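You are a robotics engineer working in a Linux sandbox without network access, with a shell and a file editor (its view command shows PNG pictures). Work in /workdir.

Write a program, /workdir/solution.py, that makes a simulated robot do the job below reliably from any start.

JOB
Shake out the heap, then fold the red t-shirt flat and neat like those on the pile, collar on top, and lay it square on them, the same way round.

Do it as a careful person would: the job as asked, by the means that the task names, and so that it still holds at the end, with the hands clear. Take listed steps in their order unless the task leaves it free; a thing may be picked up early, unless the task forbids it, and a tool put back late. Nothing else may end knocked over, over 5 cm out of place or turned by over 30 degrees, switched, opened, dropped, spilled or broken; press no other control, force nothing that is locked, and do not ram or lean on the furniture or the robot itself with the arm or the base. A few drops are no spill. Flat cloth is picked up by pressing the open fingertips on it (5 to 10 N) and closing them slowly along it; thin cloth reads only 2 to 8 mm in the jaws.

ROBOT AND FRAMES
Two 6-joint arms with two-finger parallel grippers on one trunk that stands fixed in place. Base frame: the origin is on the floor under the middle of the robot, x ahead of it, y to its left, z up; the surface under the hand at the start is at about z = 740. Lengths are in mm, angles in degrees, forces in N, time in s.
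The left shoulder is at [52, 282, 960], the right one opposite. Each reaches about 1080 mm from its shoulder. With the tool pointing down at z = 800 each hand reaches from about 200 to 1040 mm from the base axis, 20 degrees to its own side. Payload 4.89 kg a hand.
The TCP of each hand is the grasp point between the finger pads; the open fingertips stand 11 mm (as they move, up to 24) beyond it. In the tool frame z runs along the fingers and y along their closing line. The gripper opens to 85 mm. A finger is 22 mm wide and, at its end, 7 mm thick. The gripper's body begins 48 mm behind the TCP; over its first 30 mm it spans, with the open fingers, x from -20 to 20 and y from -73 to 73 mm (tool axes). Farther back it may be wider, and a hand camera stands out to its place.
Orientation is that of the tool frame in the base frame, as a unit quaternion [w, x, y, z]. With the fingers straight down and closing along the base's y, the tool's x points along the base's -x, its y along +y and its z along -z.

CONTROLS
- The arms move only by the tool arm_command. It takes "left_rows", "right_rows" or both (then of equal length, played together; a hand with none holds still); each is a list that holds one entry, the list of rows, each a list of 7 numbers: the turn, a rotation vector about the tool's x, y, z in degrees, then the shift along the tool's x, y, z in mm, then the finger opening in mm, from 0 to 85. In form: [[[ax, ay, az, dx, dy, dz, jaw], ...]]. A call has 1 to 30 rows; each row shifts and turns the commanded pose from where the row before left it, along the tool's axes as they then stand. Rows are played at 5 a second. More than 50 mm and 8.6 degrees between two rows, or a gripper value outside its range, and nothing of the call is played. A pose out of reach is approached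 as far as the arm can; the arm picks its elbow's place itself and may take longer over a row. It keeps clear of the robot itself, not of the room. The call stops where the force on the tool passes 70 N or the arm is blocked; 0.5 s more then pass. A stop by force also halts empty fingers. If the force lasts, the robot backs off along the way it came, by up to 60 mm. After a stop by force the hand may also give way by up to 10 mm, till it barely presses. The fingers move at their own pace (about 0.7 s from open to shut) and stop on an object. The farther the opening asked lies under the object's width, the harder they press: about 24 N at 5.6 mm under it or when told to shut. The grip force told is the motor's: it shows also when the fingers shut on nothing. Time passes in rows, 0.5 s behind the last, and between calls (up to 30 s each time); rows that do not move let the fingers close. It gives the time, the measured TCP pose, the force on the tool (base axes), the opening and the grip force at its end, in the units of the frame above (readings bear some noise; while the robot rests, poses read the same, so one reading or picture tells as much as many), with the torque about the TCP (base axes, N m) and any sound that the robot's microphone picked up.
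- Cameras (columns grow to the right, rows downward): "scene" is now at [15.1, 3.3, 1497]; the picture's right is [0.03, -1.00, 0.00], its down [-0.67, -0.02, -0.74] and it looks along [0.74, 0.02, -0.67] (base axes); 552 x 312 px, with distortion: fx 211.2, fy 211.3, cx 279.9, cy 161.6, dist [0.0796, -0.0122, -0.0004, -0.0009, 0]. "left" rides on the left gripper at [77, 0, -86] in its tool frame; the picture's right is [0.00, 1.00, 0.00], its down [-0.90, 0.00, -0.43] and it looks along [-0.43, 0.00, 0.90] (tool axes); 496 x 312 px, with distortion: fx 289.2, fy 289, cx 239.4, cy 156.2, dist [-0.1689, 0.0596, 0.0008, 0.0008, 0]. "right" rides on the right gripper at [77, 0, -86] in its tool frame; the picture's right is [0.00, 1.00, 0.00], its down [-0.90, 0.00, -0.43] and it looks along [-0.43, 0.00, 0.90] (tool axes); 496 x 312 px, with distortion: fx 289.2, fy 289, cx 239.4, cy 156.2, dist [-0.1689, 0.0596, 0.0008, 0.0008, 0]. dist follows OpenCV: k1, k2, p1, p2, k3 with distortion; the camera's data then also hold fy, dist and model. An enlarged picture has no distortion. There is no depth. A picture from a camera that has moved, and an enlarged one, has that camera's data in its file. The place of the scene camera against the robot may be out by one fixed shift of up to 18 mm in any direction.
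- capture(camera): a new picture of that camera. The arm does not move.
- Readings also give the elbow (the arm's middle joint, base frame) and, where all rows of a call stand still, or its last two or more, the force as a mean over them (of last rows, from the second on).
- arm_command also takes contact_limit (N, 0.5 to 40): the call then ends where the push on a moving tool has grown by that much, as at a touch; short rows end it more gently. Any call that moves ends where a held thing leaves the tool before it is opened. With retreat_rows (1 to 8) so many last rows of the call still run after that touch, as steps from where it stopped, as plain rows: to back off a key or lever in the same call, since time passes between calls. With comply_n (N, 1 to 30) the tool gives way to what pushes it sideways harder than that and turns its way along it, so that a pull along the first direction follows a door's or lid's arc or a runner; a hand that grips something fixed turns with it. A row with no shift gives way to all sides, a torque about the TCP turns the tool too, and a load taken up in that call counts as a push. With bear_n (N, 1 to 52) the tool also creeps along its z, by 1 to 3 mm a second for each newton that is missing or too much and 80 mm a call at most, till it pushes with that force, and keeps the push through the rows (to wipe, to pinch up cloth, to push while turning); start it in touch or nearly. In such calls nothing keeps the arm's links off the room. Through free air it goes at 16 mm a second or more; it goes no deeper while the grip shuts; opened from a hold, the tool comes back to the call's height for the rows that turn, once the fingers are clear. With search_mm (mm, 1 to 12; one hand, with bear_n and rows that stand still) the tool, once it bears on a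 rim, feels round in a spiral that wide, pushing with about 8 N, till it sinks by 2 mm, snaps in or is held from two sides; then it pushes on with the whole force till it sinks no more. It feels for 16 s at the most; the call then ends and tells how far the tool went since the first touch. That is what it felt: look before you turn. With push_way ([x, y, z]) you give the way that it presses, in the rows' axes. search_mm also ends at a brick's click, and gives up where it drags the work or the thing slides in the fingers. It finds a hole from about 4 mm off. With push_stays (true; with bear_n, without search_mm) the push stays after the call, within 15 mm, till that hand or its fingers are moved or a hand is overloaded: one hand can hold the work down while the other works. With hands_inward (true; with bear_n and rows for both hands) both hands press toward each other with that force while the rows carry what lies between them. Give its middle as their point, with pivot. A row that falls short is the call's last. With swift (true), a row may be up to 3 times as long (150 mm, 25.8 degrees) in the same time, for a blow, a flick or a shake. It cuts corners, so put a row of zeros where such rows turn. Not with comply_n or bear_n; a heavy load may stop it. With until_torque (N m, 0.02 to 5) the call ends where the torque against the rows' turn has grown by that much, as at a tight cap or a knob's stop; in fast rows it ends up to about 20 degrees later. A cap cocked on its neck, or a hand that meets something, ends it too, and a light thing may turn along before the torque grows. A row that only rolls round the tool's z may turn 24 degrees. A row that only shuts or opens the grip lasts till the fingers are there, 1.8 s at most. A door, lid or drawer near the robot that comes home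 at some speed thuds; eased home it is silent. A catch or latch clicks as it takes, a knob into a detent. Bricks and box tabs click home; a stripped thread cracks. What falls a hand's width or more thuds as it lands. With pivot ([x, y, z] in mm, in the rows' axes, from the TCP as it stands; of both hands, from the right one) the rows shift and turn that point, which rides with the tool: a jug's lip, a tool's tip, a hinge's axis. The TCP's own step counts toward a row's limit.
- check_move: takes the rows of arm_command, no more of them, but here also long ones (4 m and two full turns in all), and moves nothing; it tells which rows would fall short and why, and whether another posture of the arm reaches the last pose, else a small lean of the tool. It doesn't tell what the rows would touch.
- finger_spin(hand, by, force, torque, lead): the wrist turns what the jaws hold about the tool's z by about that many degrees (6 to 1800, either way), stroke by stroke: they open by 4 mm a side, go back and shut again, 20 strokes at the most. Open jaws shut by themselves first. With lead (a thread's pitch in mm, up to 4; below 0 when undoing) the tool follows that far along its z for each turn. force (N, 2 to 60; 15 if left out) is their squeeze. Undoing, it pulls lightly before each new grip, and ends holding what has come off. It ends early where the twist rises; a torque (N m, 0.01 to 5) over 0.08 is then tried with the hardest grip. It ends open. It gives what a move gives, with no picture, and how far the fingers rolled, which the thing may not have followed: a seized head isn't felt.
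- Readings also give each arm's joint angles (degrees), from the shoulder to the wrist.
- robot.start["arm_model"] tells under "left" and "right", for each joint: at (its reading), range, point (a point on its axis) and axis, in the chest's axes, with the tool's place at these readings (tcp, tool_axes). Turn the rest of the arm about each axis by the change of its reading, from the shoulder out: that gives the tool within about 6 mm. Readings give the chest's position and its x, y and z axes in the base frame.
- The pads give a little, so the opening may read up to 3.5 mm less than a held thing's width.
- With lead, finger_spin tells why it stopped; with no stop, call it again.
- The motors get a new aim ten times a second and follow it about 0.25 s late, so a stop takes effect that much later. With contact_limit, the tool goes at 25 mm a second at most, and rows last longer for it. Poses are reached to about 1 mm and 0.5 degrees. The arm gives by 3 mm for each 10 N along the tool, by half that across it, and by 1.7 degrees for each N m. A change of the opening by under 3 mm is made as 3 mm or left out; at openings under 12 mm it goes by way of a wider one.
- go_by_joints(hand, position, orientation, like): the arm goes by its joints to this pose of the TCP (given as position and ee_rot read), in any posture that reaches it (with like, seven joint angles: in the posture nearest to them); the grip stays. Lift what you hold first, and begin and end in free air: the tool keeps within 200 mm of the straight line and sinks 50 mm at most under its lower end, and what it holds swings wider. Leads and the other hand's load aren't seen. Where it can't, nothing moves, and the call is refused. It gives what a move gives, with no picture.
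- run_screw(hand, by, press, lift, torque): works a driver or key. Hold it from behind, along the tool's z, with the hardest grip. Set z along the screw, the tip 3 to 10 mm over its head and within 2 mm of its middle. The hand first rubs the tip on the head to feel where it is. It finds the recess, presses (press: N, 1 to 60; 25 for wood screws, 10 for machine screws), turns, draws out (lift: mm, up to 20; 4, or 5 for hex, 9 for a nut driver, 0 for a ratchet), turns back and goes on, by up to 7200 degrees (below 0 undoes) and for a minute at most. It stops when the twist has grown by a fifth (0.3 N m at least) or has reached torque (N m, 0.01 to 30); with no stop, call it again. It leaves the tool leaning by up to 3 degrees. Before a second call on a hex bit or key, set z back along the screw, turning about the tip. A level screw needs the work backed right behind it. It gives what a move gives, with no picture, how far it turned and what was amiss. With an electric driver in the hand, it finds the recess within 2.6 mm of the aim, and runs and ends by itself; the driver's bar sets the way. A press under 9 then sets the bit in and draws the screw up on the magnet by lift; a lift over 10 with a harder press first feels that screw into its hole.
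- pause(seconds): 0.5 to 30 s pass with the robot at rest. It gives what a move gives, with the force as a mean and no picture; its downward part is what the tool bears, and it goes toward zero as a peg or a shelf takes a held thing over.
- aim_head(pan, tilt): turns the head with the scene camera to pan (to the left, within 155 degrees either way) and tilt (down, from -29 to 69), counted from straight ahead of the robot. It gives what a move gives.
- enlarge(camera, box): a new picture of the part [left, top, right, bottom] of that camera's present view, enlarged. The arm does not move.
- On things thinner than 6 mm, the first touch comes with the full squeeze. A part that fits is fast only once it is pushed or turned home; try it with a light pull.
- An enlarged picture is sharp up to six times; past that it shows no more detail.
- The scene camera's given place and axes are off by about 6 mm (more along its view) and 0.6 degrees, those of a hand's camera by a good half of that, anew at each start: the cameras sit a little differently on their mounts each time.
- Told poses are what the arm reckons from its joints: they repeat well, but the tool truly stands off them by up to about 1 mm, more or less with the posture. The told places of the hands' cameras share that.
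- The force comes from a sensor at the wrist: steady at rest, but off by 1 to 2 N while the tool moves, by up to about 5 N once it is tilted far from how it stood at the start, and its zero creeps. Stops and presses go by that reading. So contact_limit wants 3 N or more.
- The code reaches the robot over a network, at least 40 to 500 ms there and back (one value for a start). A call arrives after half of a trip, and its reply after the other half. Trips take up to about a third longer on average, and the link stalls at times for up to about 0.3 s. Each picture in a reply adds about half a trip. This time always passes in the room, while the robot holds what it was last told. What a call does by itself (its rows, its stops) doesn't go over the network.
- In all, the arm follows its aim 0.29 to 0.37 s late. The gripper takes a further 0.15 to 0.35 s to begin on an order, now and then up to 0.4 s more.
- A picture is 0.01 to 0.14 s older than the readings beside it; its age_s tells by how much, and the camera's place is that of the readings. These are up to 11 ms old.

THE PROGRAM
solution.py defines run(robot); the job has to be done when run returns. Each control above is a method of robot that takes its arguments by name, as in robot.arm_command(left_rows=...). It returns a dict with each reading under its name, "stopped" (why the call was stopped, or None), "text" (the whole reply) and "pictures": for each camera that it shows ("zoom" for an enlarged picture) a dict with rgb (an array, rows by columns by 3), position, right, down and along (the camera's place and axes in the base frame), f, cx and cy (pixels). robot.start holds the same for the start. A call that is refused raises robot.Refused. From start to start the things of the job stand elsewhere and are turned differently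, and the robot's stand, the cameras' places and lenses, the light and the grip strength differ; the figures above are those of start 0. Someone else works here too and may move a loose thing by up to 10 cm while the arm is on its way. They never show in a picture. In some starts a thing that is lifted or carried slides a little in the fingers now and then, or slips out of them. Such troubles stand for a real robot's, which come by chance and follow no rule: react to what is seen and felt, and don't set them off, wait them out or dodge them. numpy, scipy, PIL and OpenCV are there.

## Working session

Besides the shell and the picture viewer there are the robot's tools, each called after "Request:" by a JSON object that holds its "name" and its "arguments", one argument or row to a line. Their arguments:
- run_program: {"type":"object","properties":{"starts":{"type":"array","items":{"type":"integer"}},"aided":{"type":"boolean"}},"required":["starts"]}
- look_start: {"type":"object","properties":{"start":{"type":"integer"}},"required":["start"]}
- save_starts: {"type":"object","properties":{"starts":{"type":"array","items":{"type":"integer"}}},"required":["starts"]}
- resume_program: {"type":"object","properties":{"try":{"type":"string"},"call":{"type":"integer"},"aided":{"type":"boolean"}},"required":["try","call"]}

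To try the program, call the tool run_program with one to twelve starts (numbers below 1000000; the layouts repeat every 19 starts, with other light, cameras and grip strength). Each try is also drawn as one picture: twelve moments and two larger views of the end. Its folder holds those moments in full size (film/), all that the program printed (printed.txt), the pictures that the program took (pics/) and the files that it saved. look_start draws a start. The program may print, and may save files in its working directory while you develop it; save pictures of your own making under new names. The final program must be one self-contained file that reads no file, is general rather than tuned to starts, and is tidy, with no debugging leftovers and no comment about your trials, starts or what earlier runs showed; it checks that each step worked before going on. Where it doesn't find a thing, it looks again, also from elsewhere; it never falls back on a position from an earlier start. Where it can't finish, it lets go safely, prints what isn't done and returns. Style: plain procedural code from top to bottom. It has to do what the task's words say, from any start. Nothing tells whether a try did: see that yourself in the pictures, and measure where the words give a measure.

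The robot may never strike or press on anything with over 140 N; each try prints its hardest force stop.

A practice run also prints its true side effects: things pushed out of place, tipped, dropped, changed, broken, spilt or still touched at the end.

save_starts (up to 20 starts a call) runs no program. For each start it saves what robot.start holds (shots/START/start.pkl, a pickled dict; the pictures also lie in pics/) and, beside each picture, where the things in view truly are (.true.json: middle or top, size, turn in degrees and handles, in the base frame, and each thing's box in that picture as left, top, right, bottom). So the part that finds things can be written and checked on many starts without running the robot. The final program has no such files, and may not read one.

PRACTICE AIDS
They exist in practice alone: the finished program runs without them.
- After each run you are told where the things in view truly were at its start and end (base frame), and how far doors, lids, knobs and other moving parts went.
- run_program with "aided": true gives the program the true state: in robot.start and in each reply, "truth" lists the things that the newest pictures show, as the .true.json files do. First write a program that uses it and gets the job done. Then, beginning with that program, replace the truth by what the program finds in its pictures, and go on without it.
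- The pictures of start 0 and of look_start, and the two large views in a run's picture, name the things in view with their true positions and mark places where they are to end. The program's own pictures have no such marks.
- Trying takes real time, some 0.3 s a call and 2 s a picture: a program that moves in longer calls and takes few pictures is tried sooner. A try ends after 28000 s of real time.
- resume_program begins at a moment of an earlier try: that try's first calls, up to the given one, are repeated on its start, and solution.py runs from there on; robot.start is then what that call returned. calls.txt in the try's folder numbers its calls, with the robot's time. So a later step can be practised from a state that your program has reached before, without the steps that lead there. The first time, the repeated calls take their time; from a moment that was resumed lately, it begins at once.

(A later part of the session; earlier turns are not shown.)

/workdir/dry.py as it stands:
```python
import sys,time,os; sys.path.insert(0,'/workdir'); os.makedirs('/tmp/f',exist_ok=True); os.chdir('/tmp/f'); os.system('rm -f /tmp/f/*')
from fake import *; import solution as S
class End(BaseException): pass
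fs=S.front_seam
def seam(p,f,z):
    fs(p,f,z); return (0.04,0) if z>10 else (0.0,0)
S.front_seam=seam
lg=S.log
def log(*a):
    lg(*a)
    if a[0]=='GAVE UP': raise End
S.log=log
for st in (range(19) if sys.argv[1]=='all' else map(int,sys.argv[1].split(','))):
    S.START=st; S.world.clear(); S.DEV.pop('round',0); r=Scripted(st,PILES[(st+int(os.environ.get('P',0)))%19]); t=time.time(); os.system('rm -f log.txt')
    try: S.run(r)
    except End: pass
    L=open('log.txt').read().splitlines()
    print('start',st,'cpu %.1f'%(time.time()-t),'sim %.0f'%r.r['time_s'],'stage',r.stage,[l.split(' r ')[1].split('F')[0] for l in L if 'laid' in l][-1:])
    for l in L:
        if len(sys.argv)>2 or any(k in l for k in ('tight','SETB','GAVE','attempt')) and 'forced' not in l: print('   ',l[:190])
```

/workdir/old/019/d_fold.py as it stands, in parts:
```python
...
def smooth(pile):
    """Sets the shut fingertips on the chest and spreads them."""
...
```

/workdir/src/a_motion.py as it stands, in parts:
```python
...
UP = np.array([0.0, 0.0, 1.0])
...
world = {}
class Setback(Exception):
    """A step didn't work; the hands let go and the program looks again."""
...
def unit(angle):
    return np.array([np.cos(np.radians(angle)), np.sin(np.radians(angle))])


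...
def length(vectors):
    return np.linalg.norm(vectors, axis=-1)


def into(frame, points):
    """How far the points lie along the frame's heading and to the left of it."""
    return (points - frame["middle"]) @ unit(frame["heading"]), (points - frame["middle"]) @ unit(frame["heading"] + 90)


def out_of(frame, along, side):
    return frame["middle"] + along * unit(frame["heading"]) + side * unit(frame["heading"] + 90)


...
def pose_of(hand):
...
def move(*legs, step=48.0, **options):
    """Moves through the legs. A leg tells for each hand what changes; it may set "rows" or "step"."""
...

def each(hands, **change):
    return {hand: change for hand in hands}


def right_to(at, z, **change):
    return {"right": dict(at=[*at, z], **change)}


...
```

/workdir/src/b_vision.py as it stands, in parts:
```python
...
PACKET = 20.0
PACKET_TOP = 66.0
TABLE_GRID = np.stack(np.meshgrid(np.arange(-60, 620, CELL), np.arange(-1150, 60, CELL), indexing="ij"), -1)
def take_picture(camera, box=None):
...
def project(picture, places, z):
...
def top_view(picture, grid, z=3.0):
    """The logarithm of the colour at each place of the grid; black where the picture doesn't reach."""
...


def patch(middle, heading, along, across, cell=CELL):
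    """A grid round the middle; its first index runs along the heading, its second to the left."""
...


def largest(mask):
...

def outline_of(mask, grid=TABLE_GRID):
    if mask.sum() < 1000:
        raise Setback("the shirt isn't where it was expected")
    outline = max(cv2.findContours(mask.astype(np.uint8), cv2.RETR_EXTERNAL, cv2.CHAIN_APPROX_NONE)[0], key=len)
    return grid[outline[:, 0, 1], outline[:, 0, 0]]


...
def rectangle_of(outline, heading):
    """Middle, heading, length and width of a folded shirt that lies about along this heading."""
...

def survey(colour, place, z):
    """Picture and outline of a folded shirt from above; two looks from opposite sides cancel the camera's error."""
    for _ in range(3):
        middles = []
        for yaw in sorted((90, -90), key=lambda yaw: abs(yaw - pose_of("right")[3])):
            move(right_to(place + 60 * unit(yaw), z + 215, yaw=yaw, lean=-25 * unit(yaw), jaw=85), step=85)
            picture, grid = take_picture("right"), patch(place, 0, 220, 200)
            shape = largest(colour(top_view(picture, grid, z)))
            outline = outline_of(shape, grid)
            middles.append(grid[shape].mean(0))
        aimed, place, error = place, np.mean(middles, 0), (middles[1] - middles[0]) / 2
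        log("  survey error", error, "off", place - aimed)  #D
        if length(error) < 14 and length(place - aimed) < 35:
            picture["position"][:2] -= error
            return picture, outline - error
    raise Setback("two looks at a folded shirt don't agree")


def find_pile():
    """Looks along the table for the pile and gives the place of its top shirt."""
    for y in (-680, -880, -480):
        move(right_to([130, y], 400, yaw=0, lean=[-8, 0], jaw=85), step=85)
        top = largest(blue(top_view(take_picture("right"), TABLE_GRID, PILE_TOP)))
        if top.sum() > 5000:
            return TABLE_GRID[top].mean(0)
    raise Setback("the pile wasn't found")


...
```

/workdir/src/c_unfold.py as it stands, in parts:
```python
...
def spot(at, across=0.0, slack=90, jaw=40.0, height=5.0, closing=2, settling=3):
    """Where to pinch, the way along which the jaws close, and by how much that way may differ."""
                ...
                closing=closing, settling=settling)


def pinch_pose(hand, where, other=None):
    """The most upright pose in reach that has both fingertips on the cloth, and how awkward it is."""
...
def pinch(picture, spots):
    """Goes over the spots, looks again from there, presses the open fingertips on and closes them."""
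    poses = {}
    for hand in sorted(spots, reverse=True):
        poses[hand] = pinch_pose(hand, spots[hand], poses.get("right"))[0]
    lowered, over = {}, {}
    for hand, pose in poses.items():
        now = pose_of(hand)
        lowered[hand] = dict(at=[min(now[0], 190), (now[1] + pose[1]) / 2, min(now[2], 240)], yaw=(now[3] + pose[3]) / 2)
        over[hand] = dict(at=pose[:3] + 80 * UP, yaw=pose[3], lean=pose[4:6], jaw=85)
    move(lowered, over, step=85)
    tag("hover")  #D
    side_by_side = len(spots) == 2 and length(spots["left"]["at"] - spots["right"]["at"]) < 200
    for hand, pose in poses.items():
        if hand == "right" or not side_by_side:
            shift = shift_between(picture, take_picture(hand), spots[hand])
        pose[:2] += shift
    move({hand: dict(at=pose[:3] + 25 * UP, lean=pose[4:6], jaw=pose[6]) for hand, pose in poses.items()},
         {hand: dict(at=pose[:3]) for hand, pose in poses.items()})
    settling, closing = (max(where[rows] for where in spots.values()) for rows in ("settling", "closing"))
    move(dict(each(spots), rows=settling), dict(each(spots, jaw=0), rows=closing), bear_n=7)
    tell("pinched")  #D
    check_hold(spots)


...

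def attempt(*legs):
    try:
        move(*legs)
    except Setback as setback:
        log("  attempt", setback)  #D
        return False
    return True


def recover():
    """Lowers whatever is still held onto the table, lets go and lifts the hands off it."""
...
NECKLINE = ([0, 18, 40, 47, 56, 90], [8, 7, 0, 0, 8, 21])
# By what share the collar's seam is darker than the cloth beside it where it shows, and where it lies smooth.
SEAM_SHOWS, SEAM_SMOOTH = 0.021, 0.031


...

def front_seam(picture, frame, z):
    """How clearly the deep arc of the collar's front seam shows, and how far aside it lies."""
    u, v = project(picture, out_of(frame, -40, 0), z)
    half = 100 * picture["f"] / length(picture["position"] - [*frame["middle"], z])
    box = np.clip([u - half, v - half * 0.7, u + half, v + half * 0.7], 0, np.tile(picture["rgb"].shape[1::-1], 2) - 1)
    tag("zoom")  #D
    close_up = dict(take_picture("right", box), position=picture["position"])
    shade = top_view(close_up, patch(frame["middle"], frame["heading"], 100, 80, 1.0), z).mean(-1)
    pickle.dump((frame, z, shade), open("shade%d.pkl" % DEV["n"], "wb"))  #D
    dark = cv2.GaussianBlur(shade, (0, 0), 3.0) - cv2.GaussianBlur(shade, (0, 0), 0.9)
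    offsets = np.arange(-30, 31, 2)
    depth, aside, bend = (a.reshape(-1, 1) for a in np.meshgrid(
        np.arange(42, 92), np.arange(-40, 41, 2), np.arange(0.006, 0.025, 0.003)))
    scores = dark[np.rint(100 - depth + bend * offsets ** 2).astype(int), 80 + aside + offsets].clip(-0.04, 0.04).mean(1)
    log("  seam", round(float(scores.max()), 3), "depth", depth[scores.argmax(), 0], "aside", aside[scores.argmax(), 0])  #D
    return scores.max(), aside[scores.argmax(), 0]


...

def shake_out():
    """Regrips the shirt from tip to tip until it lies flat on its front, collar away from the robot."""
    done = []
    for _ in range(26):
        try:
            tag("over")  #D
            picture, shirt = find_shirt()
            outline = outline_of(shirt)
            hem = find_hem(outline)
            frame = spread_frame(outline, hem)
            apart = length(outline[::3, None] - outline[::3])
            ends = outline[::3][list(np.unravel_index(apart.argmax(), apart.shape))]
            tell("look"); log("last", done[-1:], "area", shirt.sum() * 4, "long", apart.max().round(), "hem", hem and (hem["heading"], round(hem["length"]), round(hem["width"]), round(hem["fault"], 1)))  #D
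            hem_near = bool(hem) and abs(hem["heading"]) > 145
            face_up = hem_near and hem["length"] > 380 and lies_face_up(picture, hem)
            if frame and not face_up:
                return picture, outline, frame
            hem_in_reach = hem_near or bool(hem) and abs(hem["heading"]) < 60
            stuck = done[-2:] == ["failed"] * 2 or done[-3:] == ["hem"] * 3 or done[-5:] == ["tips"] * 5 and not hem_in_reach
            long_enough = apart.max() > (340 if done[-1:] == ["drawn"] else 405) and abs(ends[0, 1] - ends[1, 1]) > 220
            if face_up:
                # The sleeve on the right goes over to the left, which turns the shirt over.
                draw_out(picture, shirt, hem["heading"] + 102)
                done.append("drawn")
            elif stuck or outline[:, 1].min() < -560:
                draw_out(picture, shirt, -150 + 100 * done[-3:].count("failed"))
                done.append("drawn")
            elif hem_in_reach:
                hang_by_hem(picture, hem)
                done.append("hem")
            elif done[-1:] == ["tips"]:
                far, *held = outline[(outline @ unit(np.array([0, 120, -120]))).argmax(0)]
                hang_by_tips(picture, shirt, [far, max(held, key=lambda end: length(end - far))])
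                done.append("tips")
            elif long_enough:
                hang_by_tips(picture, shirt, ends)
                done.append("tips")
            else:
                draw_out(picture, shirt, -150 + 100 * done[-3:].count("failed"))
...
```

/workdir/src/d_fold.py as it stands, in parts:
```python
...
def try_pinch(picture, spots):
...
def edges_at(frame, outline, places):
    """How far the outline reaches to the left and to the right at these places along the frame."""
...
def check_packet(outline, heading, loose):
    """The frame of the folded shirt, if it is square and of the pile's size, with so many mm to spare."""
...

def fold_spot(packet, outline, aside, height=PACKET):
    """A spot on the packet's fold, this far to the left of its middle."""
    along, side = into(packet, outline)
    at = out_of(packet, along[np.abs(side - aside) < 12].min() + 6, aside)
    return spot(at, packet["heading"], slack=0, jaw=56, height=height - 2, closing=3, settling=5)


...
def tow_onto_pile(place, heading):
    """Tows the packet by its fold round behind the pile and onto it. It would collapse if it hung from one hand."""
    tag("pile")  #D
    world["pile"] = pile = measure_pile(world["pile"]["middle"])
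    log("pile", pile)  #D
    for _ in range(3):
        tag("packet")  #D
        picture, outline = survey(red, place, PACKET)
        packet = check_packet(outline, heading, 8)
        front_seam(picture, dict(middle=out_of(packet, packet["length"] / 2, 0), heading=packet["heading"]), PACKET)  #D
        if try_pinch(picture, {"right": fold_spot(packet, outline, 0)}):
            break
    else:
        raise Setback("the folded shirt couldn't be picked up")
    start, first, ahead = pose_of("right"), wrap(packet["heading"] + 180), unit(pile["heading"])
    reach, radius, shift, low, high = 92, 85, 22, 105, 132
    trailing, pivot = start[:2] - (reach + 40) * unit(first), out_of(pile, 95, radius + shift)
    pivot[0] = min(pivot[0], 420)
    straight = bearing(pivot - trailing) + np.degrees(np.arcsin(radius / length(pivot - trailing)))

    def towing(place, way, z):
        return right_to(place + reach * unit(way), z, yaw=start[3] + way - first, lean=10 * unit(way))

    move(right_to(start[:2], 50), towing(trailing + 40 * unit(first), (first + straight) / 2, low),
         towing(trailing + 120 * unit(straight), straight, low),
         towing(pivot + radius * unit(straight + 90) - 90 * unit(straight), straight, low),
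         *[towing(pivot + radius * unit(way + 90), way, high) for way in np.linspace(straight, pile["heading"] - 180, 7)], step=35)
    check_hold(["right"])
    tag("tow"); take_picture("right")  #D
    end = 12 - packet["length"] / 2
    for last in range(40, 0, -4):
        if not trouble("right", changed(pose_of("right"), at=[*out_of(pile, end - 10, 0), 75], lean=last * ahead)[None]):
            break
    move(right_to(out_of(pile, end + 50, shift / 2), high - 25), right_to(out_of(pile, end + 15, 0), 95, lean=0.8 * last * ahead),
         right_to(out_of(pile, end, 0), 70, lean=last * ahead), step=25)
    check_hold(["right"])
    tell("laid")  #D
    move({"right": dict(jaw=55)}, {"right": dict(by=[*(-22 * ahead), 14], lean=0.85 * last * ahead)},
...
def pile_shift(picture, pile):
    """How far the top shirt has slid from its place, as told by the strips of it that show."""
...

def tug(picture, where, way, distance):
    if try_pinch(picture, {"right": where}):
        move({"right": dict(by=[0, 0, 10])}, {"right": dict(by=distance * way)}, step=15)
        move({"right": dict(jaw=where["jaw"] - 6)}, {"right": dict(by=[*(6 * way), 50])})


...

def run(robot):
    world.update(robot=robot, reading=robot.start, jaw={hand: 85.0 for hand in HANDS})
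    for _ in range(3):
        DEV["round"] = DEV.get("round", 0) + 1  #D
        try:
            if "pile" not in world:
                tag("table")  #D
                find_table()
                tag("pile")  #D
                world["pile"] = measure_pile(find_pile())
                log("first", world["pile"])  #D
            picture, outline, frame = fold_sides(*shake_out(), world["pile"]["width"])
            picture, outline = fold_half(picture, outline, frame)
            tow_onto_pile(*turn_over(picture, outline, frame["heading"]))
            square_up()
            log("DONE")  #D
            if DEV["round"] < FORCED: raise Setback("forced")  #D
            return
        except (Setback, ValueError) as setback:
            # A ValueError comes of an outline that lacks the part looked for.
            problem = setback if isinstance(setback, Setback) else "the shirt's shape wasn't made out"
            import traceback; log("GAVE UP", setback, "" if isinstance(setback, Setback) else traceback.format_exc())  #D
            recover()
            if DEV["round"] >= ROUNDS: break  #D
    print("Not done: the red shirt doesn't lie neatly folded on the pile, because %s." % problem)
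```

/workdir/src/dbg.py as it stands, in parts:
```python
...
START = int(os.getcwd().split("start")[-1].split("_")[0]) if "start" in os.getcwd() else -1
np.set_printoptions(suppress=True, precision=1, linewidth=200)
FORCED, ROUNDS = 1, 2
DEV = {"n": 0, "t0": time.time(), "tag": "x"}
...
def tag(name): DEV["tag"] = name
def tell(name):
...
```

```bash
cd /workdir && python - <<'EOF'
def sub(f, a, b, n=1):
    s=open(f).read()
    assert s.count(a)==n, (f,a,s.count(a))
    open(f,'w').write(s.replace(a,b))
b='src/b_vision.py'; c='src/c_unfold.py'; d='src/d_fold.py'
s=open(b).read()
i=s.index('def survey('); j=s.index('def find_pile')
s=s[:i]+'''def survey(colour, place, z):
    """Picture and outline of a folded shirt from above; two looks from opposite sides cancel the camera's error."""
    for _ in range(3):
        grid, pictures, middles = patch(place, 0, 220, 200), [], []
        for yaw in sorted((90, -90), key=lambda yaw: abs(yaw - pose_of("right")[3])):
            move(right_to(place + 60 * unit(yaw), z + 215, yaw=yaw, lean=-25 * unit(yaw), jaw=85), step=85)
            pictures.append(take_picture("right"))
            shape = largest(colour(top_view(pictures[-1], grid, z)))
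            check_seen(shape)
            middles.append(grid[shape].mean(0))
        aimed, place, error = place, np.mean(middles, 0), (middles[1] - middles[0]) / 2
        log("  survey error", error, "off", place - aimed)  #D
        if length(error) < 14 and length(place - aimed) < 35:
            pictures[0]["position"][:2] += error
            pictures[1]["position"][:2] -= error
            # The fingers may hide a corner on their own side, so each look gives the other half.
            first, second = (colour(top_view(picture, grid, z)) for picture in pictures)
            return pictures[1], outline_of(largest(np.where((grid - place) @ unit(yaw) > 0, first, second)), grid)
    raise Setback("two looks at a folded shirt don't agree")


'''+s[j:]
s=s.replace('''def outline_of(mask, grid=TABLE_GRID):
    if mask.sum() < 1000:
        raise Setback("the shirt isn't where it was expected")
''','''def check_seen(mask):
    if mask.sum() < 1000:
        raise Setback("the shirt isn't where it was expected")


def outline_of(mask, grid=TABLE_GRID):
    check_seen(mask)
''')
open(b,'w').write(s)

sub(c,'''    move(dict(each(spots), rows=settling), dict(each(spots, jaw=0), rows=closing), bear_n=7)
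''','''    if not attempt(dict(each(spots), rows=settling), dict(each(spots, jaw=0), rows=closing), bear_n=7):
        # Bunched cloth can jam under the fingertips: ease off, then shut.
        move(each(spots, by=[0, 0, 2], jaw=13), each(spots, jaw=0))
''')
sub(c,'''def attempt(*legs):
    try:
        move(*legs)
    except Setback as setback:
        log("  attempt", setback)  #D
        return False
    return True


''','')
sub('src/a_motion.py','''def each(hands, **change):''','''def attempt(*legs, **options):
    try:
        move(*legs, **options)
    except Setback:
        log("  attempt failed")  #D
        return False
    return True


def each(hands, **change):''')
sub(c,'''# By what share the collar's seam is darker than the cloth beside it where it shows, and where it lies smooth.
SEAM_SHOWS, SEAM_SMOOTH = 0.021, 0.031
''','''# By what share the collar's seam is darker than the cloth beside it, where it shows.
SEAM_SHOWS = 0.021
# By what share per mm the shade changes across a crease.
CREASED = 0.032
''')
s=open(c).read()
i=s.index('def front_seam('); j=s.index('def shake_out')
s=s[:i]+'''def inspect_collar(picture, frame, z):
    """Whether the deep arc of the collar's front seam shows, how far aside it lies, and whether the neck is creased."""
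    u, v = project(picture, out_of(frame, -40, 0), z)
    half = 100 * picture["f"] / length(picture["position"] - [*frame["middle"], z])
    box = np.clip([u - half, v - half * 0.7, u + half, v + half * 0.7], 0, np.tile(picture["rgb"].shape[1::-1], 2) - 1)
    tag("zoom")  #D
    close_up = dict(take_picture("right", box), position=picture["position"])
    shade = top_view(close_up, patch(frame["middle"], frame["heading"], 100, 80, 1.0), z).mean(-1)
    pickle.dump((frame, z, shade), open("shade%d.pkl" % DEV["n"], "wb"))  #D
    dark = cv2.GaussianBlur(shade, (0, 0), 3.0) - cv2.GaussianBlur(shade, (0, 0), 0.9)
    offsets = np.arange(-30, 31, 2)
    depths, asides, bends = (a.reshape(-1, 1) for a in np.meshgrid(
        np.arange(42, 92), np.arange(-40, 41, 2), np.arange(0.006, 0.025, 0.003)))
    scores = dark[np.rint(100 - depths + bends * offsets ** 2).astype(int), 80 + asides + offsets].clip(-0.04, 0.04).mean(1)
    aside = asides[scores.argmax(), 0]
    neck = cv2.GaussianBlur(shade, (0, 0), 1.5)[60:84, 62 + aside:99 + aside]
    crease = np.abs(np.gradient(neck.mean(0))).max()
    log("  seam", round(float(scores.max()), 3), "depth", depths[scores.argmax(), 0], "aside", aside, "crease", round(float(crease), 3))  #D
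    return dict(shows=scores.max() > SEAM_SHOWS, aside=aside, creased=crease > CREASED)


def lies_face_up(picture, hem):
    top = np.mean(hem["corners"], 0) - (hem["length"] - 5) * unit(hem["heading"])
    collar = inspect_collar(picture, dict(middle=top, heading=hem["heading"] + 180), 3)
    return collar["shows"] and abs(collar["aside"]) < 27


'''+s[j:]
open(c,'w').write(s)
sub(c,'''            long_enough = apart.max() > (340 if done[-1:] == ["drawn"] else 405)''','''            last = [step for step in done if step != "failed"][-1:]
            long_enough = apart.max() > (340 if last == ["drawn"] else 405)''')
sub(c,'''            elif done[-1:] == ["tips"]:''','''            elif last == ["tips"]:''')
sub(d,'''        front_seam(picture, dict(middle=out_of(packet, packet["length"] / 2, 0), heading=packet["heading"]), PACKET)  #D
''','')
sub(d,'92, 85, 22, 105, 132','92, 85, 26, 105, 132')
sub(d,'end = 12 - packet','end = 17 - packet')
sub(d,'''def fold_spot(packet, outline, aside, height=PACKET):
    """A spot on the packet's fold, this far to the left of its middle."""
    along, side = into(packet, outline)
    at = out_of(packet, along[np.abs(side - aside) < 12].min() + 6, aside)
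    return spot(at, packet["heading"], slack=0, jaw=56, height=height - 2, closing=3, settling=5)
''','''def fold_at(frame, outline, aside):
    """How far along the frame the packet's fold lies, this far to the left of the middle."""
    along, side = into(frame, outline)
    return along[np.abs(side - aside) < 12].min()


def fold_spot(packet, outline, aside):
    at = out_of(packet, fold_at(packet, outline, aside) + 6, aside)
    return spot(at, packet["heading"], slack=0, jaw=56, height=PACKET - 2, closing=3, settling=5)
''')
s=open(d).read()
i=s.index('def tug('); j=s.index('def run(robot):')
s=s[:i]+'''def tug(picture, edge, heading, distance):
    """Pinches the shirt just inside this point of its edge and draws that outward, along the heading."""
    way = unit(heading)
    if try_pinch(picture, {"right": spot(edge - 6 * way, heading, slack=0, jaw=36, height=PACKET_TOP - 4, settling=5)}):
        move({"right": dict(by=[0, 0, 10])}, {"right": dict(by=distance * way)}, step=15)
        move({"right": dict(jaw=30)}, {"right": dict(by=[*(6 * way), 50])})


def square_up():
    """Tugs the shirt's edges over the pile's and its collar smooth, then checks edges, size and collar."""
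    pile = world["pile"]
    rows = np.linspace(pile["length"] / 2 - 48, 35 - pile["length"] / 2, 3)
    for tugs_left in (4, 3, 2, 1, 0):
        tag("end")  #D
        picture, outline = survey(red, pile["middle"], PACKET_TOP)
        packet = rectangle_of(outline, pile["heading"])
        collar = inspect_collar(picture, dict(packet, middle=out_of(packet, packet["length"] / 2, 0)), PACKET_TOP)
        slid = pile_shift(picture, pile)
        aim = dict(pile, middle=pile["middle"] + slid * (0.5 if length(slid) < 26 else 1))
        edges = edges_at(aim, outline, rows) - pile["width"] / 2
        along = into(aim, outline)[0]
        ends = np.array([along.max(), -along.min()]) - pile["length"] / 2
        lags = {aside: fold_at(aim, outline, aside) + pile["length"] / 2 for aside in (55, -55)}
        lagging = max(lags, key=lags.get)
        tell("end"); log("  on pile", edges.round().tolist(), ends.round(), "lags", np.round(list(lags.values())), "slid", slid)  #D
        # A tug at a shoulder moves the collar along with the edges, so the two share the error.
        errors = (edges[:, 0] - edges[:, 1]) / 2
        errors[0] = (errors[0] + collar["aside"]) / 2
        row = 0 if collar["creased"] or abs(errors[0]) > abs(errors[2]) else 2
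        distance = max(abs(errors[row]), 10 * collar["creased"])
        if tugs_left and lags[lagging] > max(13, distance):
            tug(picture, out_of(aim, lags[lagging] - pile["length"] / 2, lagging), aim["heading"] + 180, lags[lagging] - 5)
        elif tugs_left and distance > 9:
            side, sign = (1, -1) if errors[row] > 0 else (0, 1)
            tug(picture, out_of(aim, rows[row], sign * (pile["width"] / 2 + edges[row, side])), aim["heading"] + sign * 90, distance)
        else:
            break
    check_packet(outline, pile["heading"], 0)
    if max(np.abs(edges).max(), np.abs(ends).max()) + length(pile["middle"] + slid - aim["middle"]) > 25:
        raise Setback("the shirt doesn't lie square on the pile")
    if not collar["shows"] or collar["creased"] or abs(collar["aside"]) > 22:
        raise Setback("the collar doesn't lie smooth in the middle on top")
    DEV["last"] = (picture, outline, aim, lags, lagging)  #D


'''+s[j:]
s=s.replace('''            if DEV["round"] < FORCED: raise Setback("forced")  #D
''','''            if DEV["round"] < FORCED: raise Setback("forced")  #D
            extras()  #D
''')
open(d,'w').write(s)
open('src/dbg.py','a').write('''
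def extras():
    if not EXTRAS: return
    picture, outline, aim, lags, lagging = DEV["last"]
    def look(name):
        tag(name); picture, outline = survey(red, aim["middle"], PACKET_TOP); packet = rectangle_of(outline, aim["heading"])
        inspect_collar(picture, dict(packet, middle=out_of(packet, packet["length"] / 2, 0)), PACKET_TOP)
        along = into(aim, outline)[0]; tell(name)
        log("  extra", name, "lags", np.round([fold_at(aim, outline, a) + aim["length"] / 2 for a in (55, -55)]), "ends", (np.array([along.max(), -along.min()]) - aim["length"] / 2).round(), "width", round(packet["width"]))
        return picture, outline
    try:
        if START % 2:
            for a, b in ((-85, 0), (-50, 0), (-10, 0), (30, 0), (70, 0)):
                pose = pinch_pose("right", spot(out_of(aim, a, b), aim["heading"] + 90, slack=0, jaw=85, height=72))[0]
                move({"right": dict(at=pose[:3] + 35 * UP, yaw=pose[3], lean=pose[4:6], jaw=85)}, {"right": dict(at=pose[:3])}, step=60)
                move(dict(each(["right"]), rows=6), bear_n=7)
                move({"right": dict(at=pose[:3] + 35 * UP)})
            look("pat")
        else:
            log("  extra tug", lagging)
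            tug(picture, out_of(aim, lags[lagging] - aim["length"] / 2, lagging), aim["heading"] + 180, 12)
            look("corner")
    except Setback as e: log("extras", e)
''')
sub('src/dbg.py','FORCED, ROUNDS = 1, 2','FORCED, ROUNDS, EXTRAS, STEPS = 1, 1, 1, 11')
sub(c,'''    for _ in range(26):
        try:
''','''    for _ in range(26):
        if len(done) >= STEPS: break  #D
        try:
''')
sub('dry.py','fs=S.front_seam','fs=S.inspect_collar')
sub('dry.py','return (0.04,0) if z>10 else (0.0,0)','return dict(shows=z>10,aside=0,creased=False)')
sub('dry.py','S.front_seam=seam','S.inspect_collar=seam')
EOF
python build.py c_unfold d_fold && timeout 550 python dry.py all 2>&1 | tail -40; python dry.py 1 v | tail -12
```

```text
start 0 cpu 7.7 sim 219 stage 12 ['[ 263 -689   70  -69   37   14] ']
start 1 cpu 6.1 sim 233 stage 11 ['[ 113 -722   70  -61   35   19] ']
start 2 cpu 10.0 sim 218 stage 12 ['[ 183 -660   70  -82   20    3] ']
start 3 cpu 7.2 sim 235 stage 11 ['[ 239 -664   70  -93   40   -2] ']
start 4 cpu 6.5 sim 217 stage 12 ['[  96 -632   70 -107   23   -7] ']
start 5 cpu 8.6 sim 237 stage 11 ['[ 184 -684   70  -84   40    4] ']
start 6 cpu 7.8 sim 221 stage 12 ['[ 214 -642   70  -71   38   13] ']
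start 7 cpu 8.5 sim 236 stage 11 ['[ 209 -687   70  -68   37   15] ']
start 8 cpu 8.1 sim 219 stage 12 ['[ 157 -587   70 -113   22   -9] ']
start 9 cpu 7.5 sim 234 stage 11 ['[ 150 -705   70  -75    8    2] ']
start 10 cpu 9.4 sim 222 stage 12 ['[ 141 -667   70  -90   40    0] ']
start 11 cpu 7.4 sim 237 stage 11 ['[ 182 -714   70  -94   40   -3] ']
start 12 cpu 7.9 sim 223 stage 12 ['[ 193 -573   70 -120   21  -12] ']
start 13 cpu 7.7 sim 238 stage 11 ['[ 213 -703   70 -103   31   -7] ']
    [190.8]   tight right 5 [ 539. -658.  132.   37.   11.   -8.    0.]
start 14 cpu 7.6 sim 218 stage 12 ['[ 151 -636   70  -92   32   -1] ']
start 15 cpu 8.8 sim 234 stage 11 ['[ 188 -617   70 -103   27   -6] ']
start 16 cpu 8.9 sim 220 stage 12 ['[ 245 -684   70 -101   39   -8] ']
start 17 cpu 7.5 sim 232 stage 11 ['[ 161 -745   70  -69   37   14] ']
start 18 cpu 9.4 sim 221 stage 12 ['[ 236 -623   70  -98   40   -6] ']
    [188.5] pinched call 120 real 7 l [  78  120  230 -125    0    0] F[0. 0. 0.] gap 85.0 r [ 291 -261   13   55    0    0] F[0. 0. 0.] gap 3.0
    [200.6] laid call 124 real 7 l [  78  120  230 -125    0    0] F[0. 0. 0.] gap 85.0 r [ 113 -722   70  -61   35   19] F[0. 0. 0.] gap 3.0
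    [206.9]   survey error [0.  0.4] off [-5.7 -3.2]
    [206.9]   seam 0.001 depth 42 aside -38 crease 0.0
    [206.9] end call 130 real 8 l [  78  120  230 -125    0    0] F[0. 0. 0.] gap 85.0 r [ 189 -620  281   90    0  -25] F[0. 0. 0.] gap 85.0
    [206.9]   on pile [[-15.0, -14.0], [-9.0, -8.0], [-3.0, -3.0]] [-1. -1.] lags [1. 1.] slid [-0.5  0.9]
    [206.9]   packet {'middle': array([ 188.9, -680.4]), 'length': 215.7, 'heading': 29.0, 'width': 149.6} sizes [-20.9  -1.7] out 10 corners [1. 2.]
    [206.9] DONE
    [232.6]   survey error [-0.  -0.4] off [-5.4 -3.6]
    [232.6]   seam 0.002 depth 42 aside 36 crease 0.0
    [232.6] pat call 150 real 8 l [  78  120  230 -125    0    0] F[0. 0. 0.] gap 85.0 r [ 189 -740  281  -90    0   25] F[0. 0. 0.] gap 85.0
    [232.6]   extra pat lags [1. 1.] ends [-1. -1.] width 150
```

Request:
{"name": "run_program", "arguments": {
  "starts": [135,136,137,139,140,141,142,143,145,146,148,150],
  "aided": true
}}

```text
start 135: the program ran to its end; ended at 242 s after 116 calls; force stops 0; side effects: none; picture: runs/031_start135/film.png
truly, at the start (base frame, mm): red t-shirt middle [774.0, 45.0, 772.0], its own corners (two of the hem, then the upper outer ends) [[771.0, 123.0, 741.0], [780.0, 51.0, 741.0], [678.0, -6.0, 741.0], [842.0, 95.0, 741.0]], the middle of its top edge [754.0, -41.0, 745.0], 19% lying open; door middle [764.0, 649.0, 999.0], turned to 0.0 degrees (shut 0.0, open 100.0); light switch rocker middle [834.0, 0.0, 1193.0], turned to 7.0 degrees (shut -7.0, open 7.0); folded blue t-shirt middle [519.0, -454.0, 779.0], turned -83.0 degrees; folded yellow t-shirt middle [531.0, -445.0, 758.0], turned -85.0 degrees
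truly, at the end (base frame, mm): red t-shirt middle [476.0, -23.0, 752.0], its own corners (two of the hem, then the upper outer ends) [[347.0, -65.0, 747.0], [428.0, 63.0, 749.0], [439.0, -35.0, 752.0], [494.0, 16.0, 760.0]], the middle of its top edge [371.0, 49.0, 742.0], 32% lying open; light switch rocker middle [834.0, 0.0, 1193.0], turned to 7.0 degrees (shut -7.0, open 7.0)
truly, parts that move: door turns from 0 (shut) to 100 (open) degrees: 0 at the start, 0 to 0 on the way, 0 at the end; light switch rocker turns from -7 (shut) to 7 (open) degrees: 7 at the start, 7 to 7 on the way, 7 at the end
Not done: the red shirt doesn't lie neatly folded on the pile, because the folded shirt isn't square or not of the pile's size.

start 136: the program ran to its end; ended at 392 s after 185 calls; force stops 0; side effects: none; picture: runs/031_start136/film.png
truly, at the start (base frame, mm): red t-shirt middle [822.0, -139.0, 772.0], its own corners (two of the hem, then the upper outer ends) [[833.0, -61.0, 741.0], [828.0, -133.0, 741.0], [718.0, -171.0, 741.0], [890.0, -103.0, 746.0]], the middle of its top edge [786.0, -218.0, 745.0], 19% lying open; door middle [814.0, 449.0, 999.0], turned to 0.0 degrees (shut 0.0, open 100.0); light switch rocker middle [884.0, -200.0, 1193.0], turned to 7.0 degrees (shut -7.0, open 7.0); folded blue t-shirt middle [628.0, -676.0, 779.0], turned -95.0 degrees
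truly, at the end (base frame, mm): red t-shirt middle [599.0, -680.0, 805.0], its own corners (two of the hem, then the upper outer ends) [[693.0, -609.0, 804.0], [697.0, -720.0, 795.0], [617.0, -638.0, 815.0], [611.0, -734.0, 805.0]], the middle of its top edge [710.0, -660.0, 791.0], 25% lying open; folded blue t-shirt middle [625.0, -675.0, 779.0], turned -94.0 degrees; folded yellow t-shirt middle [636.0, -676.0, 758.0], turned -97.0 degrees; white laundry board middle [633.0, -672.0, 744.0], turned -96.0 degrees
truly, parts that move: door turns from 0 (shut) to 100 (open) degrees: 0 at the start, 0 to 0 on the way, 0 at the end; light switch rocker turns from -7 (shut) to 7 (open) degrees: 7 at the start, 7 to 7 on the way, 7 at the end

start 137: the program ran to its end; ended at 300 s after 150 calls; force stops 0; side effects: none; picture: runs/031_start137/film.png
truly, at the start (base frame, mm): red t-shirt middle [827.0, -165.0, 773.0], its own corners (two of the hem, then the upper outer ends) [[828.0, -86.0, 741.0], [833.0, -159.0, 741.0], [728.0, -210.0, 741.0], [894.0, -118.0, 747.0]], the middle of its top edge [801.0, -249.0, 745.0], 19% lying open; door middle [814.0, 449.0, 999.0], turned to 0.0 degrees (shut 0.0, open 100.0); folded blue t-shirt middle [473.0, -663.0, 779.0], turned -105.0 degrees; light switch rocker middle [884.0, -200.0, 1193.0], turned to 7.0 degrees (shut -7.0, open 7.0); folded yellow t-shirt middle [483.0, -663.0, 758.0], turned -108.0 degrees; white laundry board middle [479.0, -660.0, 744.0], turned -106.0 degrees
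truly, at the end (base frame, mm): red t-shirt middle [460.0, -657.0, 802.0], its own corners (two of the hem, then the upper outer ends) [[561.0, -658.0, 798.0], [548.0, -729.0, 796.0], [493.0, -638.0, 804.0], [472.0, -709.0, 803.0]], the middle of its top edge [578.0, -672.0, 791.0], 27% lying open; folded blue t-shirt middle [473.0, -663.0, 779.0], turned -105.0 degrees; folded yellow t-shirt middle [483.0, -663.0, 758.0], turned -108.0 degrees; white laundry board middle [479.0, -660.0, 744.0], turned -106.0 degrees
truly, parts that move: door turns from 0 (shut) to 100 (open) degrees: 0 at the start, 0 to 0 on the way, 0 at the end; light switch rocker turns from -7 (shut) to 7 (open) degrees: 7 at the start, 7 to 7 on the way, 7 at the end

start 139: the program ran to its end; ended at 298 s after 151 calls; force stops 0; side effects: none; picture: runs/031_start139/film.png
truly, at the start (base frame, mm): red t-shirt middle [783.0, -314.0, 772.0], its own corners (two of the hem, then the upper outer ends) [[755.0, -239.0, 741.0], [784.0, -306.0, 741.0], [703.0, -390.0, 741.0], [840.0, -239.0, 741.0]], the middle of its top edge [786.0, -401.0, 745.0], 20% lying open; door middle [814.0, 300.0, 999.0], turned to 0.0 degrees (shut 0.0, open 100.0); light switch rocker middle [884.0, -350.0, 1193.0], turned to 7.0 degrees (shut -7.0, open 7.0)
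truly, at the end (base frame, mm): red t-shirt middle [590.0, -774.0, 801.0], its own corners (two of the hem, then the upper outer ends) [[678.0, -743.0, 799.0], [702.0, -778.0, 796.0], [589.0, -733.0, 798.0], [620.0, -799.0, 802.0]], the middle of its top edge [701.0, -737.0, 791.0], 28% lying open; folded blue t-shirt middle [597.0, -769.0, 779.0], turned -73.0 degrees; folded yellow t-shirt middle [607.0, -758.0, 758.0], turned -75.0 degrees; white laundry board middle [601.0, -763.0, 744.0], turned -74.0 degrees
truly, parts that move: door turns from 0 (shut) to 100 (open) degrees: 0 at the start, 0 to 0 on the way, 0 at the end; light switch rocker turns from -7 (shut) to 7 (open) degrees: 7 at the start, 7 to 7 on the way, 7 at the end

start 140: the program ran to its end; ended at 320 s after 143 calls; force stops 0; side effects: none; picture: runs/031_start140/film.png
truly, at the start (base frame, mm): red t-shirt middle [756.0, -71.0, 772.0], its own corners (two of the hem, then the upper outer ends) [[762.0, 8.0, 741.0], [760.0, -65.0, 741.0], [651.0, -106.0, 741.0], [836.0, -27.0, 741.0]], the middle of its top edge [722.0, -151.0, 745.0], 20% lying open; door middle [764.0, 549.0, 999.0], turned to 0.0 degrees (shut 0.0, open 100.0); light switch rocker middle [834.0, -100.0, 1193.0], turned to 7.0 degrees (shut -7.0, open 7.0)
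truly, at the end (base frame, mm): red t-shirt middle [518.0, -566.0, 804.0], its own corners (two of the hem, then the upper outer ends) [[580.0, -470.0, 805.0], [611.0, -554.0, 799.0], [539.0, -532.0, 806.0], [568.0, -568.0, 802.0]], the middle of its top edge [617.0, -511.0, 791.0], 28% lying open; folded blue t-shirt middle [540.0, -563.0, 779.0], turned -70.0 degrees; folded yellow t-shirt middle [548.0, -554.0, 758.0], turned -72.0 degrees; white laundry board middle [543.0, -557.0, 744.0], turned -71.0 degrees
truly, parts that move: door turns from 0 (shut) to 100 (open) degrees: 0 at the start, 0 to 0 on the way, 0 at the end; light switch rocker turns from -7 (shut) to 7 (open) degrees: 7 at the start, 7 to 7 on the way, 7 at the end

start 141: the program ran to its end; ended at 341 s after 151 calls; force stops 0; side effects: none; picture: runs/031_start141/film.png
truly, at the start (base frame, mm): red t-shirt middle [785.0, -129.0, 772.0], its own corners (two of the hem, then the upper outer ends) [[803.0, -52.0, 741.0], [790.0, -124.0, 741.0], [676.0, -149.0, 741.0], [874.0, -99.0, 741.0]], the middle of its top edge [740.0, -204.0, 745.0], 20% lying open; folded blue t-shirt middle [536.0, -579.0, 779.0], turned -114.0 degrees; folded yellow t-shirt middle [545.0, -575.0, 758.0], turned -117.0 degrees; white laundry board middle [543.0, -577.0, 744.0], turned -115.0 degrees; door middle [814.0, 499.0, 999.0], turned to 0.0 degrees (shut 0.0, open 100.0)
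truly, at the end (base frame, mm): red t-shirt middle [519.0, -580.0, 802.0], its own corners (two of the hem, then the upper outer ends) [[608.0, -618.0, 800.0], [585.0, -643.0, 798.0], [545.0, -570.0, 798.0], [520.0, -631.0, 806.0]], the middle of its top edge [635.0, -626.0, 796.0], 27% lying open; folded blue t-shirt middle [536.0, -579.0, 779.0], turned -114.0 degrees; folded yellow t-shirt middle [545.0, -575.0, 758.0], turned -117.0 degrees; white laundry board middle [543.0, -577.0, 744.0], turned -115.0 degrees
truly, parts that move: door turns from 0 (shut) to 100 (open) degrees: 0 at the start, 0 to 0 on the way, 0 at the end; light switch rocker turns from -7 (shut) to 7 (open) degrees: 7 at the start, 7 to 7 on the way, 7 at the end

start 142: the program ran to its end; ended at 285 s after 142 calls; force stops 0; side effects: none; picture: runs/031_start142/film.png
truly, at the start (base frame, mm): red t-shirt middle [712.0, 34.0, 772.0], its own corners (two of the hem, then the upper outer ends) [[703.0, 112.0, 741.0], [716.0, 40.0, 741.0], [617.0, -22.0, 741.0], [784.0, 93.0, 741.0]], the middle of its top edge [695.0, -51.0, 745.0], 20% lying open; door middle [714.0, 649.0, 999.0], turned to 0.0 degrees (shut 0.0, open 100.0); light switch rocker middle [784.0, 0.0, 1193.0], turned to 7.0 degrees (shut -7.0, open 7.0)
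truly, at the end (base frame, mm): red t-shirt middle [414.0, -494.0, 802.0], its own corners (two of the hem, then the upper outer ends) [[500.0, -440.0, 799.0], [519.0, -502.0, 795.0], [419.0, -454.0, 801.0], [463.0, -494.0, 811.0]], the middle of its top edge [525.0, -460.0, 791.0], 28% lying open; folded blue t-shirt middle [436.0, -492.0, 779.0], turned -76.0 degrees; folded yellow t-shirt middle [446.0, -480.0, 758.0], turned -79.0 degrees; white laundry board middle [440.0, -487.0, 744.0], turned -78.0 degrees; door middle [714.0, 649.0, 999.0], turned to 0.0 degrees (shut 0.0, open 100.0)
truly, parts that move: door turns from 0 (shut) to 100 (open) degrees: 0 at the start, 0 to 0 on the way, 0 at the end; light switch rocker turns from -7 (shut) to 7 (open) degrees: 7 at the start, 7 to 7 on the way, 7 at the end

start 143: the program ran to its end; ended at 360 s after 166 calls; force stops 0; side effects: none; picture: runs/031_start143/film.png
truly, at the start (base frame, mm): red t-shirt middle [706.0, -274.0, 772.0], its own corners (two of the hem, then the upper outer ends) [[734.0, -200.0, 741.0], [712.0, -270.0, 741.0], [596.0, -279.0, 741.0], [799.0, -255.0, 741.0]], the middle of its top edge [652.0, -342.0, 745.0], 21% lying open; door middle [764.0, 350.0, 999.0], turned to 0.0 degrees (shut 0.0, open 100.0); light switch rocker middle [834.0, -300.0, 1193.0], turned to 7.0 degrees (shut -7.0, open 7.0)
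truly, at the end (base frame, mm): red t-shirt middle [469.0, -778.0, 801.0], its own corners (two of the hem, then the upper outer ends) [[560.0, -750.0, 798.0], [567.0, -837.0, 797.0], [495.0, -752.0, 803.0], [515.0, -789.0, 811.0]], the middle of its top edge [590.0, -777.0, 792.0], 29% lying open; folded blue t-shirt middle [481.0, -778.0, 779.0], turned -91.0 degrees; folded yellow t-shirt middle [491.0, -776.0, 758.0], turned -93.0 degrees; white laundry board middle [486.0, -773.0, 744.0], turned -92.0 degrees
truly, parts that move: door turns from 0 (shut) to 100 (open) degrees: 0 at the start, 0 to 0 on the way, 0 at the end; light switch rocker turns from -7 (shut) to 7 (open) degrees: 7 at the start, 7 to 7 on the way, 7 at the end

start 145: the program ran to its end; ended at 308 s after 139 calls; force stops 0; side effects: none; picture: runs/031_start145/film.png
truly, at the start (base frame, mm): red t-shirt middle [700.0, -41.0, 772.0], its own corners (two of the hem, then the upper outer ends) [[723.0, 35.0, 741.0], [705.0, -36.0, 741.0], [590.0, -53.0, 741.0], [791.0, -16.0, 741.0]], the middle of its top edge [649.0, -112.0, 745.0], 21% lying open; door middle [764.0, 549.0, 999.0], turned to 0.0 degrees (shut 0.0, open 100.0); light switch rocker middle [834.0, -100.0, 1193.0], turned to 7.0 degrees (shut -7.0, open 7.0)
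truly, at the end (base frame, mm): red t-shirt middle [504.0, -513.0, 802.0], its own corners (two of the hem, then the upper outer ends) [[589.0, -548.0, 802.0], [567.0, -602.0, 796.0], [534.0, -489.0, 798.0], [527.0, -550.0, 808.0]], the middle of its top edge [610.0, -577.0, 796.0], 27% lying open; folded blue t-shirt middle [519.0, -525.0, 779.0], turned -121.0 degrees; folded yellow t-shirt middle [528.0, -522.0, 758.0], turned -123.0 degrees; white laundry board middle [526.0, -524.0, 744.0], turned -122.0 degrees
truly, parts that move: door turns from 0 (shut) to 100 (open) degrees: 0 at the start, 0 to 0 on the way, 0 at the end; light switch rocker turns from -7 (shut) to 7 (open) degrees: 7 at the start, 7 to 7 on the way, 7 at the end

start 146: the program ran to its end; ended at 274 s after 117 calls; force stops 0; side effects: none; picture: runs/031_start146/film.png
truly, at the start (base frame, mm): red t-shirt middle [765.0, -21.0, 772.0], its own corners (two of the hem, then the upper outer ends) [[784.0, 56.0, 741.0], [771.0, -16.0, 741.0], [657.0, -41.0, 741.0], [846.0, 10.0, 746.0]], the middle of its top edge [721.0, -96.0, 745.0], 20% lying open; door middle [764.0, 549.0, 999.0], turned to 0.0 degrees (shut 0.0, open 100.0); light switch rocker middle [834.0, -100.0, 1193.0], turned to 7.0 degrees (shut -7.0, open 7.0)
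truly, at the end (base frame, mm): red t-shirt middle [467.0, -126.0, 752.0], its own corners (two of the hem, then the upper outer ends) [[306.0, -193.0, 755.0], [437.0, -22.0, 751.0], [453.0, -126.0, 752.0], [395.0, -89.0, 745.0]], the middle of its top edge [393.0, -34.0, 742.0], 34% lying open; light switch rocker middle [834.0, -100.0, 1193.0], turned to 7.0 degrees (shut -7.0, open 7.0)
truly, parts that move: door turns from 0 (shut) to 100 (open) degrees: 0 at the start, 0 to 0 on the way, 0 at the end; light switch rocker turns from -7 (shut) to 7 (open) degrees: 7 at the start, 7 to 7 on the way, 7 at the end
Not done: the red shirt doesn't lie neatly folded on the pile, because the folded shirt isn't square or not of the pile's size.

start 148: the program ran to its end; ended at 283 s after 142 calls; force stops 0; side effects: none; picture: runs/031_start148/film.png
truly, at the start (base frame, mm): red t-shirt middle [769.0, 8.0, 772.0], its own corners (two of the hem, then the upper outer ends) [[788.0, 85.0, 741.0], [774.0, 14.0, 741.0], [660.0, -9.0, 741.0], [859.0, 38.0, 741.0]], the middle of its top edge [722.0, -65.0, 745.0], 20% lying open; light switch rocker middle [884.0, -50.0, 1193.0], turned to 7.0 degrees (shut -7.0, open 7.0); folded blue t-shirt middle [574.0, -496.0, 779.0], turned -104.0 degrees; folded yellow t-shirt middle [584.0, -496.0, 758.0], turned -107.0 degrees; white laundry board middle [580.0, -493.0, 744.0], turned -106.0 degrees
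truly, at the end (base frame, mm): red t-shirt middle [542.0, -481.0, 803.0], its own corners (two of the hem, then the upper outer ends) [[644.0, -495.0, 798.0], [638.0, -522.0, 802.0], [563.0, -450.0, 801.0], [531.0, -535.0, 811.0]], the middle of its top edge [660.0, -486.0, 801.0], 26% lying open; folded blue t-shirt middle [574.0, -496.0, 779.0], turned -104.0 degrees; folded yellow t-shirt middle [584.0, -496.0, 758.0], turned -107.0 degrees; white laundry board middle [580.0, -493.0, 744.0], turned -106.0 degrees
truly, parts that move: light switch rocker turns from -7 (shut) to 7 (open) degrees: 7 at the start, 7 to 7 on the way, 7 at the end

start 150: the program ran to its end; ended at 319 s after 141 calls; force stops 0; side effects: none; picture: runs/031_start150/film.png
truly, at the start (base frame, mm): red t-shirt middle [762.0, -69.0, 772.0], its own corners (two of the hem, then the upper outer ends) [[791.0, 6.0, 741.0], [768.0, -64.0, 741.0], [652.0, -73.0, 741.0], [855.0, -50.0, 741.0]], the middle of its top edge [707.0, -136.0, 745.0], 21% lying open; door middle [814.0, 499.0, 999.0], turned to 0.0 degrees (shut 0.0, open 100.0); light switch rocker middle [884.0, -150.0, 1193.0], turned to 7.0 degrees (shut -7.0, open 7.0)
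truly, at the end (base frame, mm): red t-shirt middle [517.0, -676.0, 802.0], its own corners (two of the hem, then the upper outer ends) [[594.0, -560.0, 800.0], [630.0, -677.0, 796.0], [525.0, -639.0, 799.0], [569.0, -688.0, 801.0]], the middle of its top edge [610.0, -624.0, 798.0], 27% lying open; folded blue t-shirt middle [542.0, -672.0, 779.0], turned -70.0 degrees; folded yellow t-shirt middle [551.0, -663.0, 758.0], turned -73.0 degrees; white laundry board middle [546.0, -666.0, 744.0], turned -72.0 degrees
truly, parts that move: door turns from 0 (shut) to 100 (open) degrees: 0 at the start, 0 to 0 on the way, 0 at the end; light switch rocker turns from -7 (shut) to 7 (open) degrees: 7 at the start, 7 to 7 on the way, 7 at the end
```

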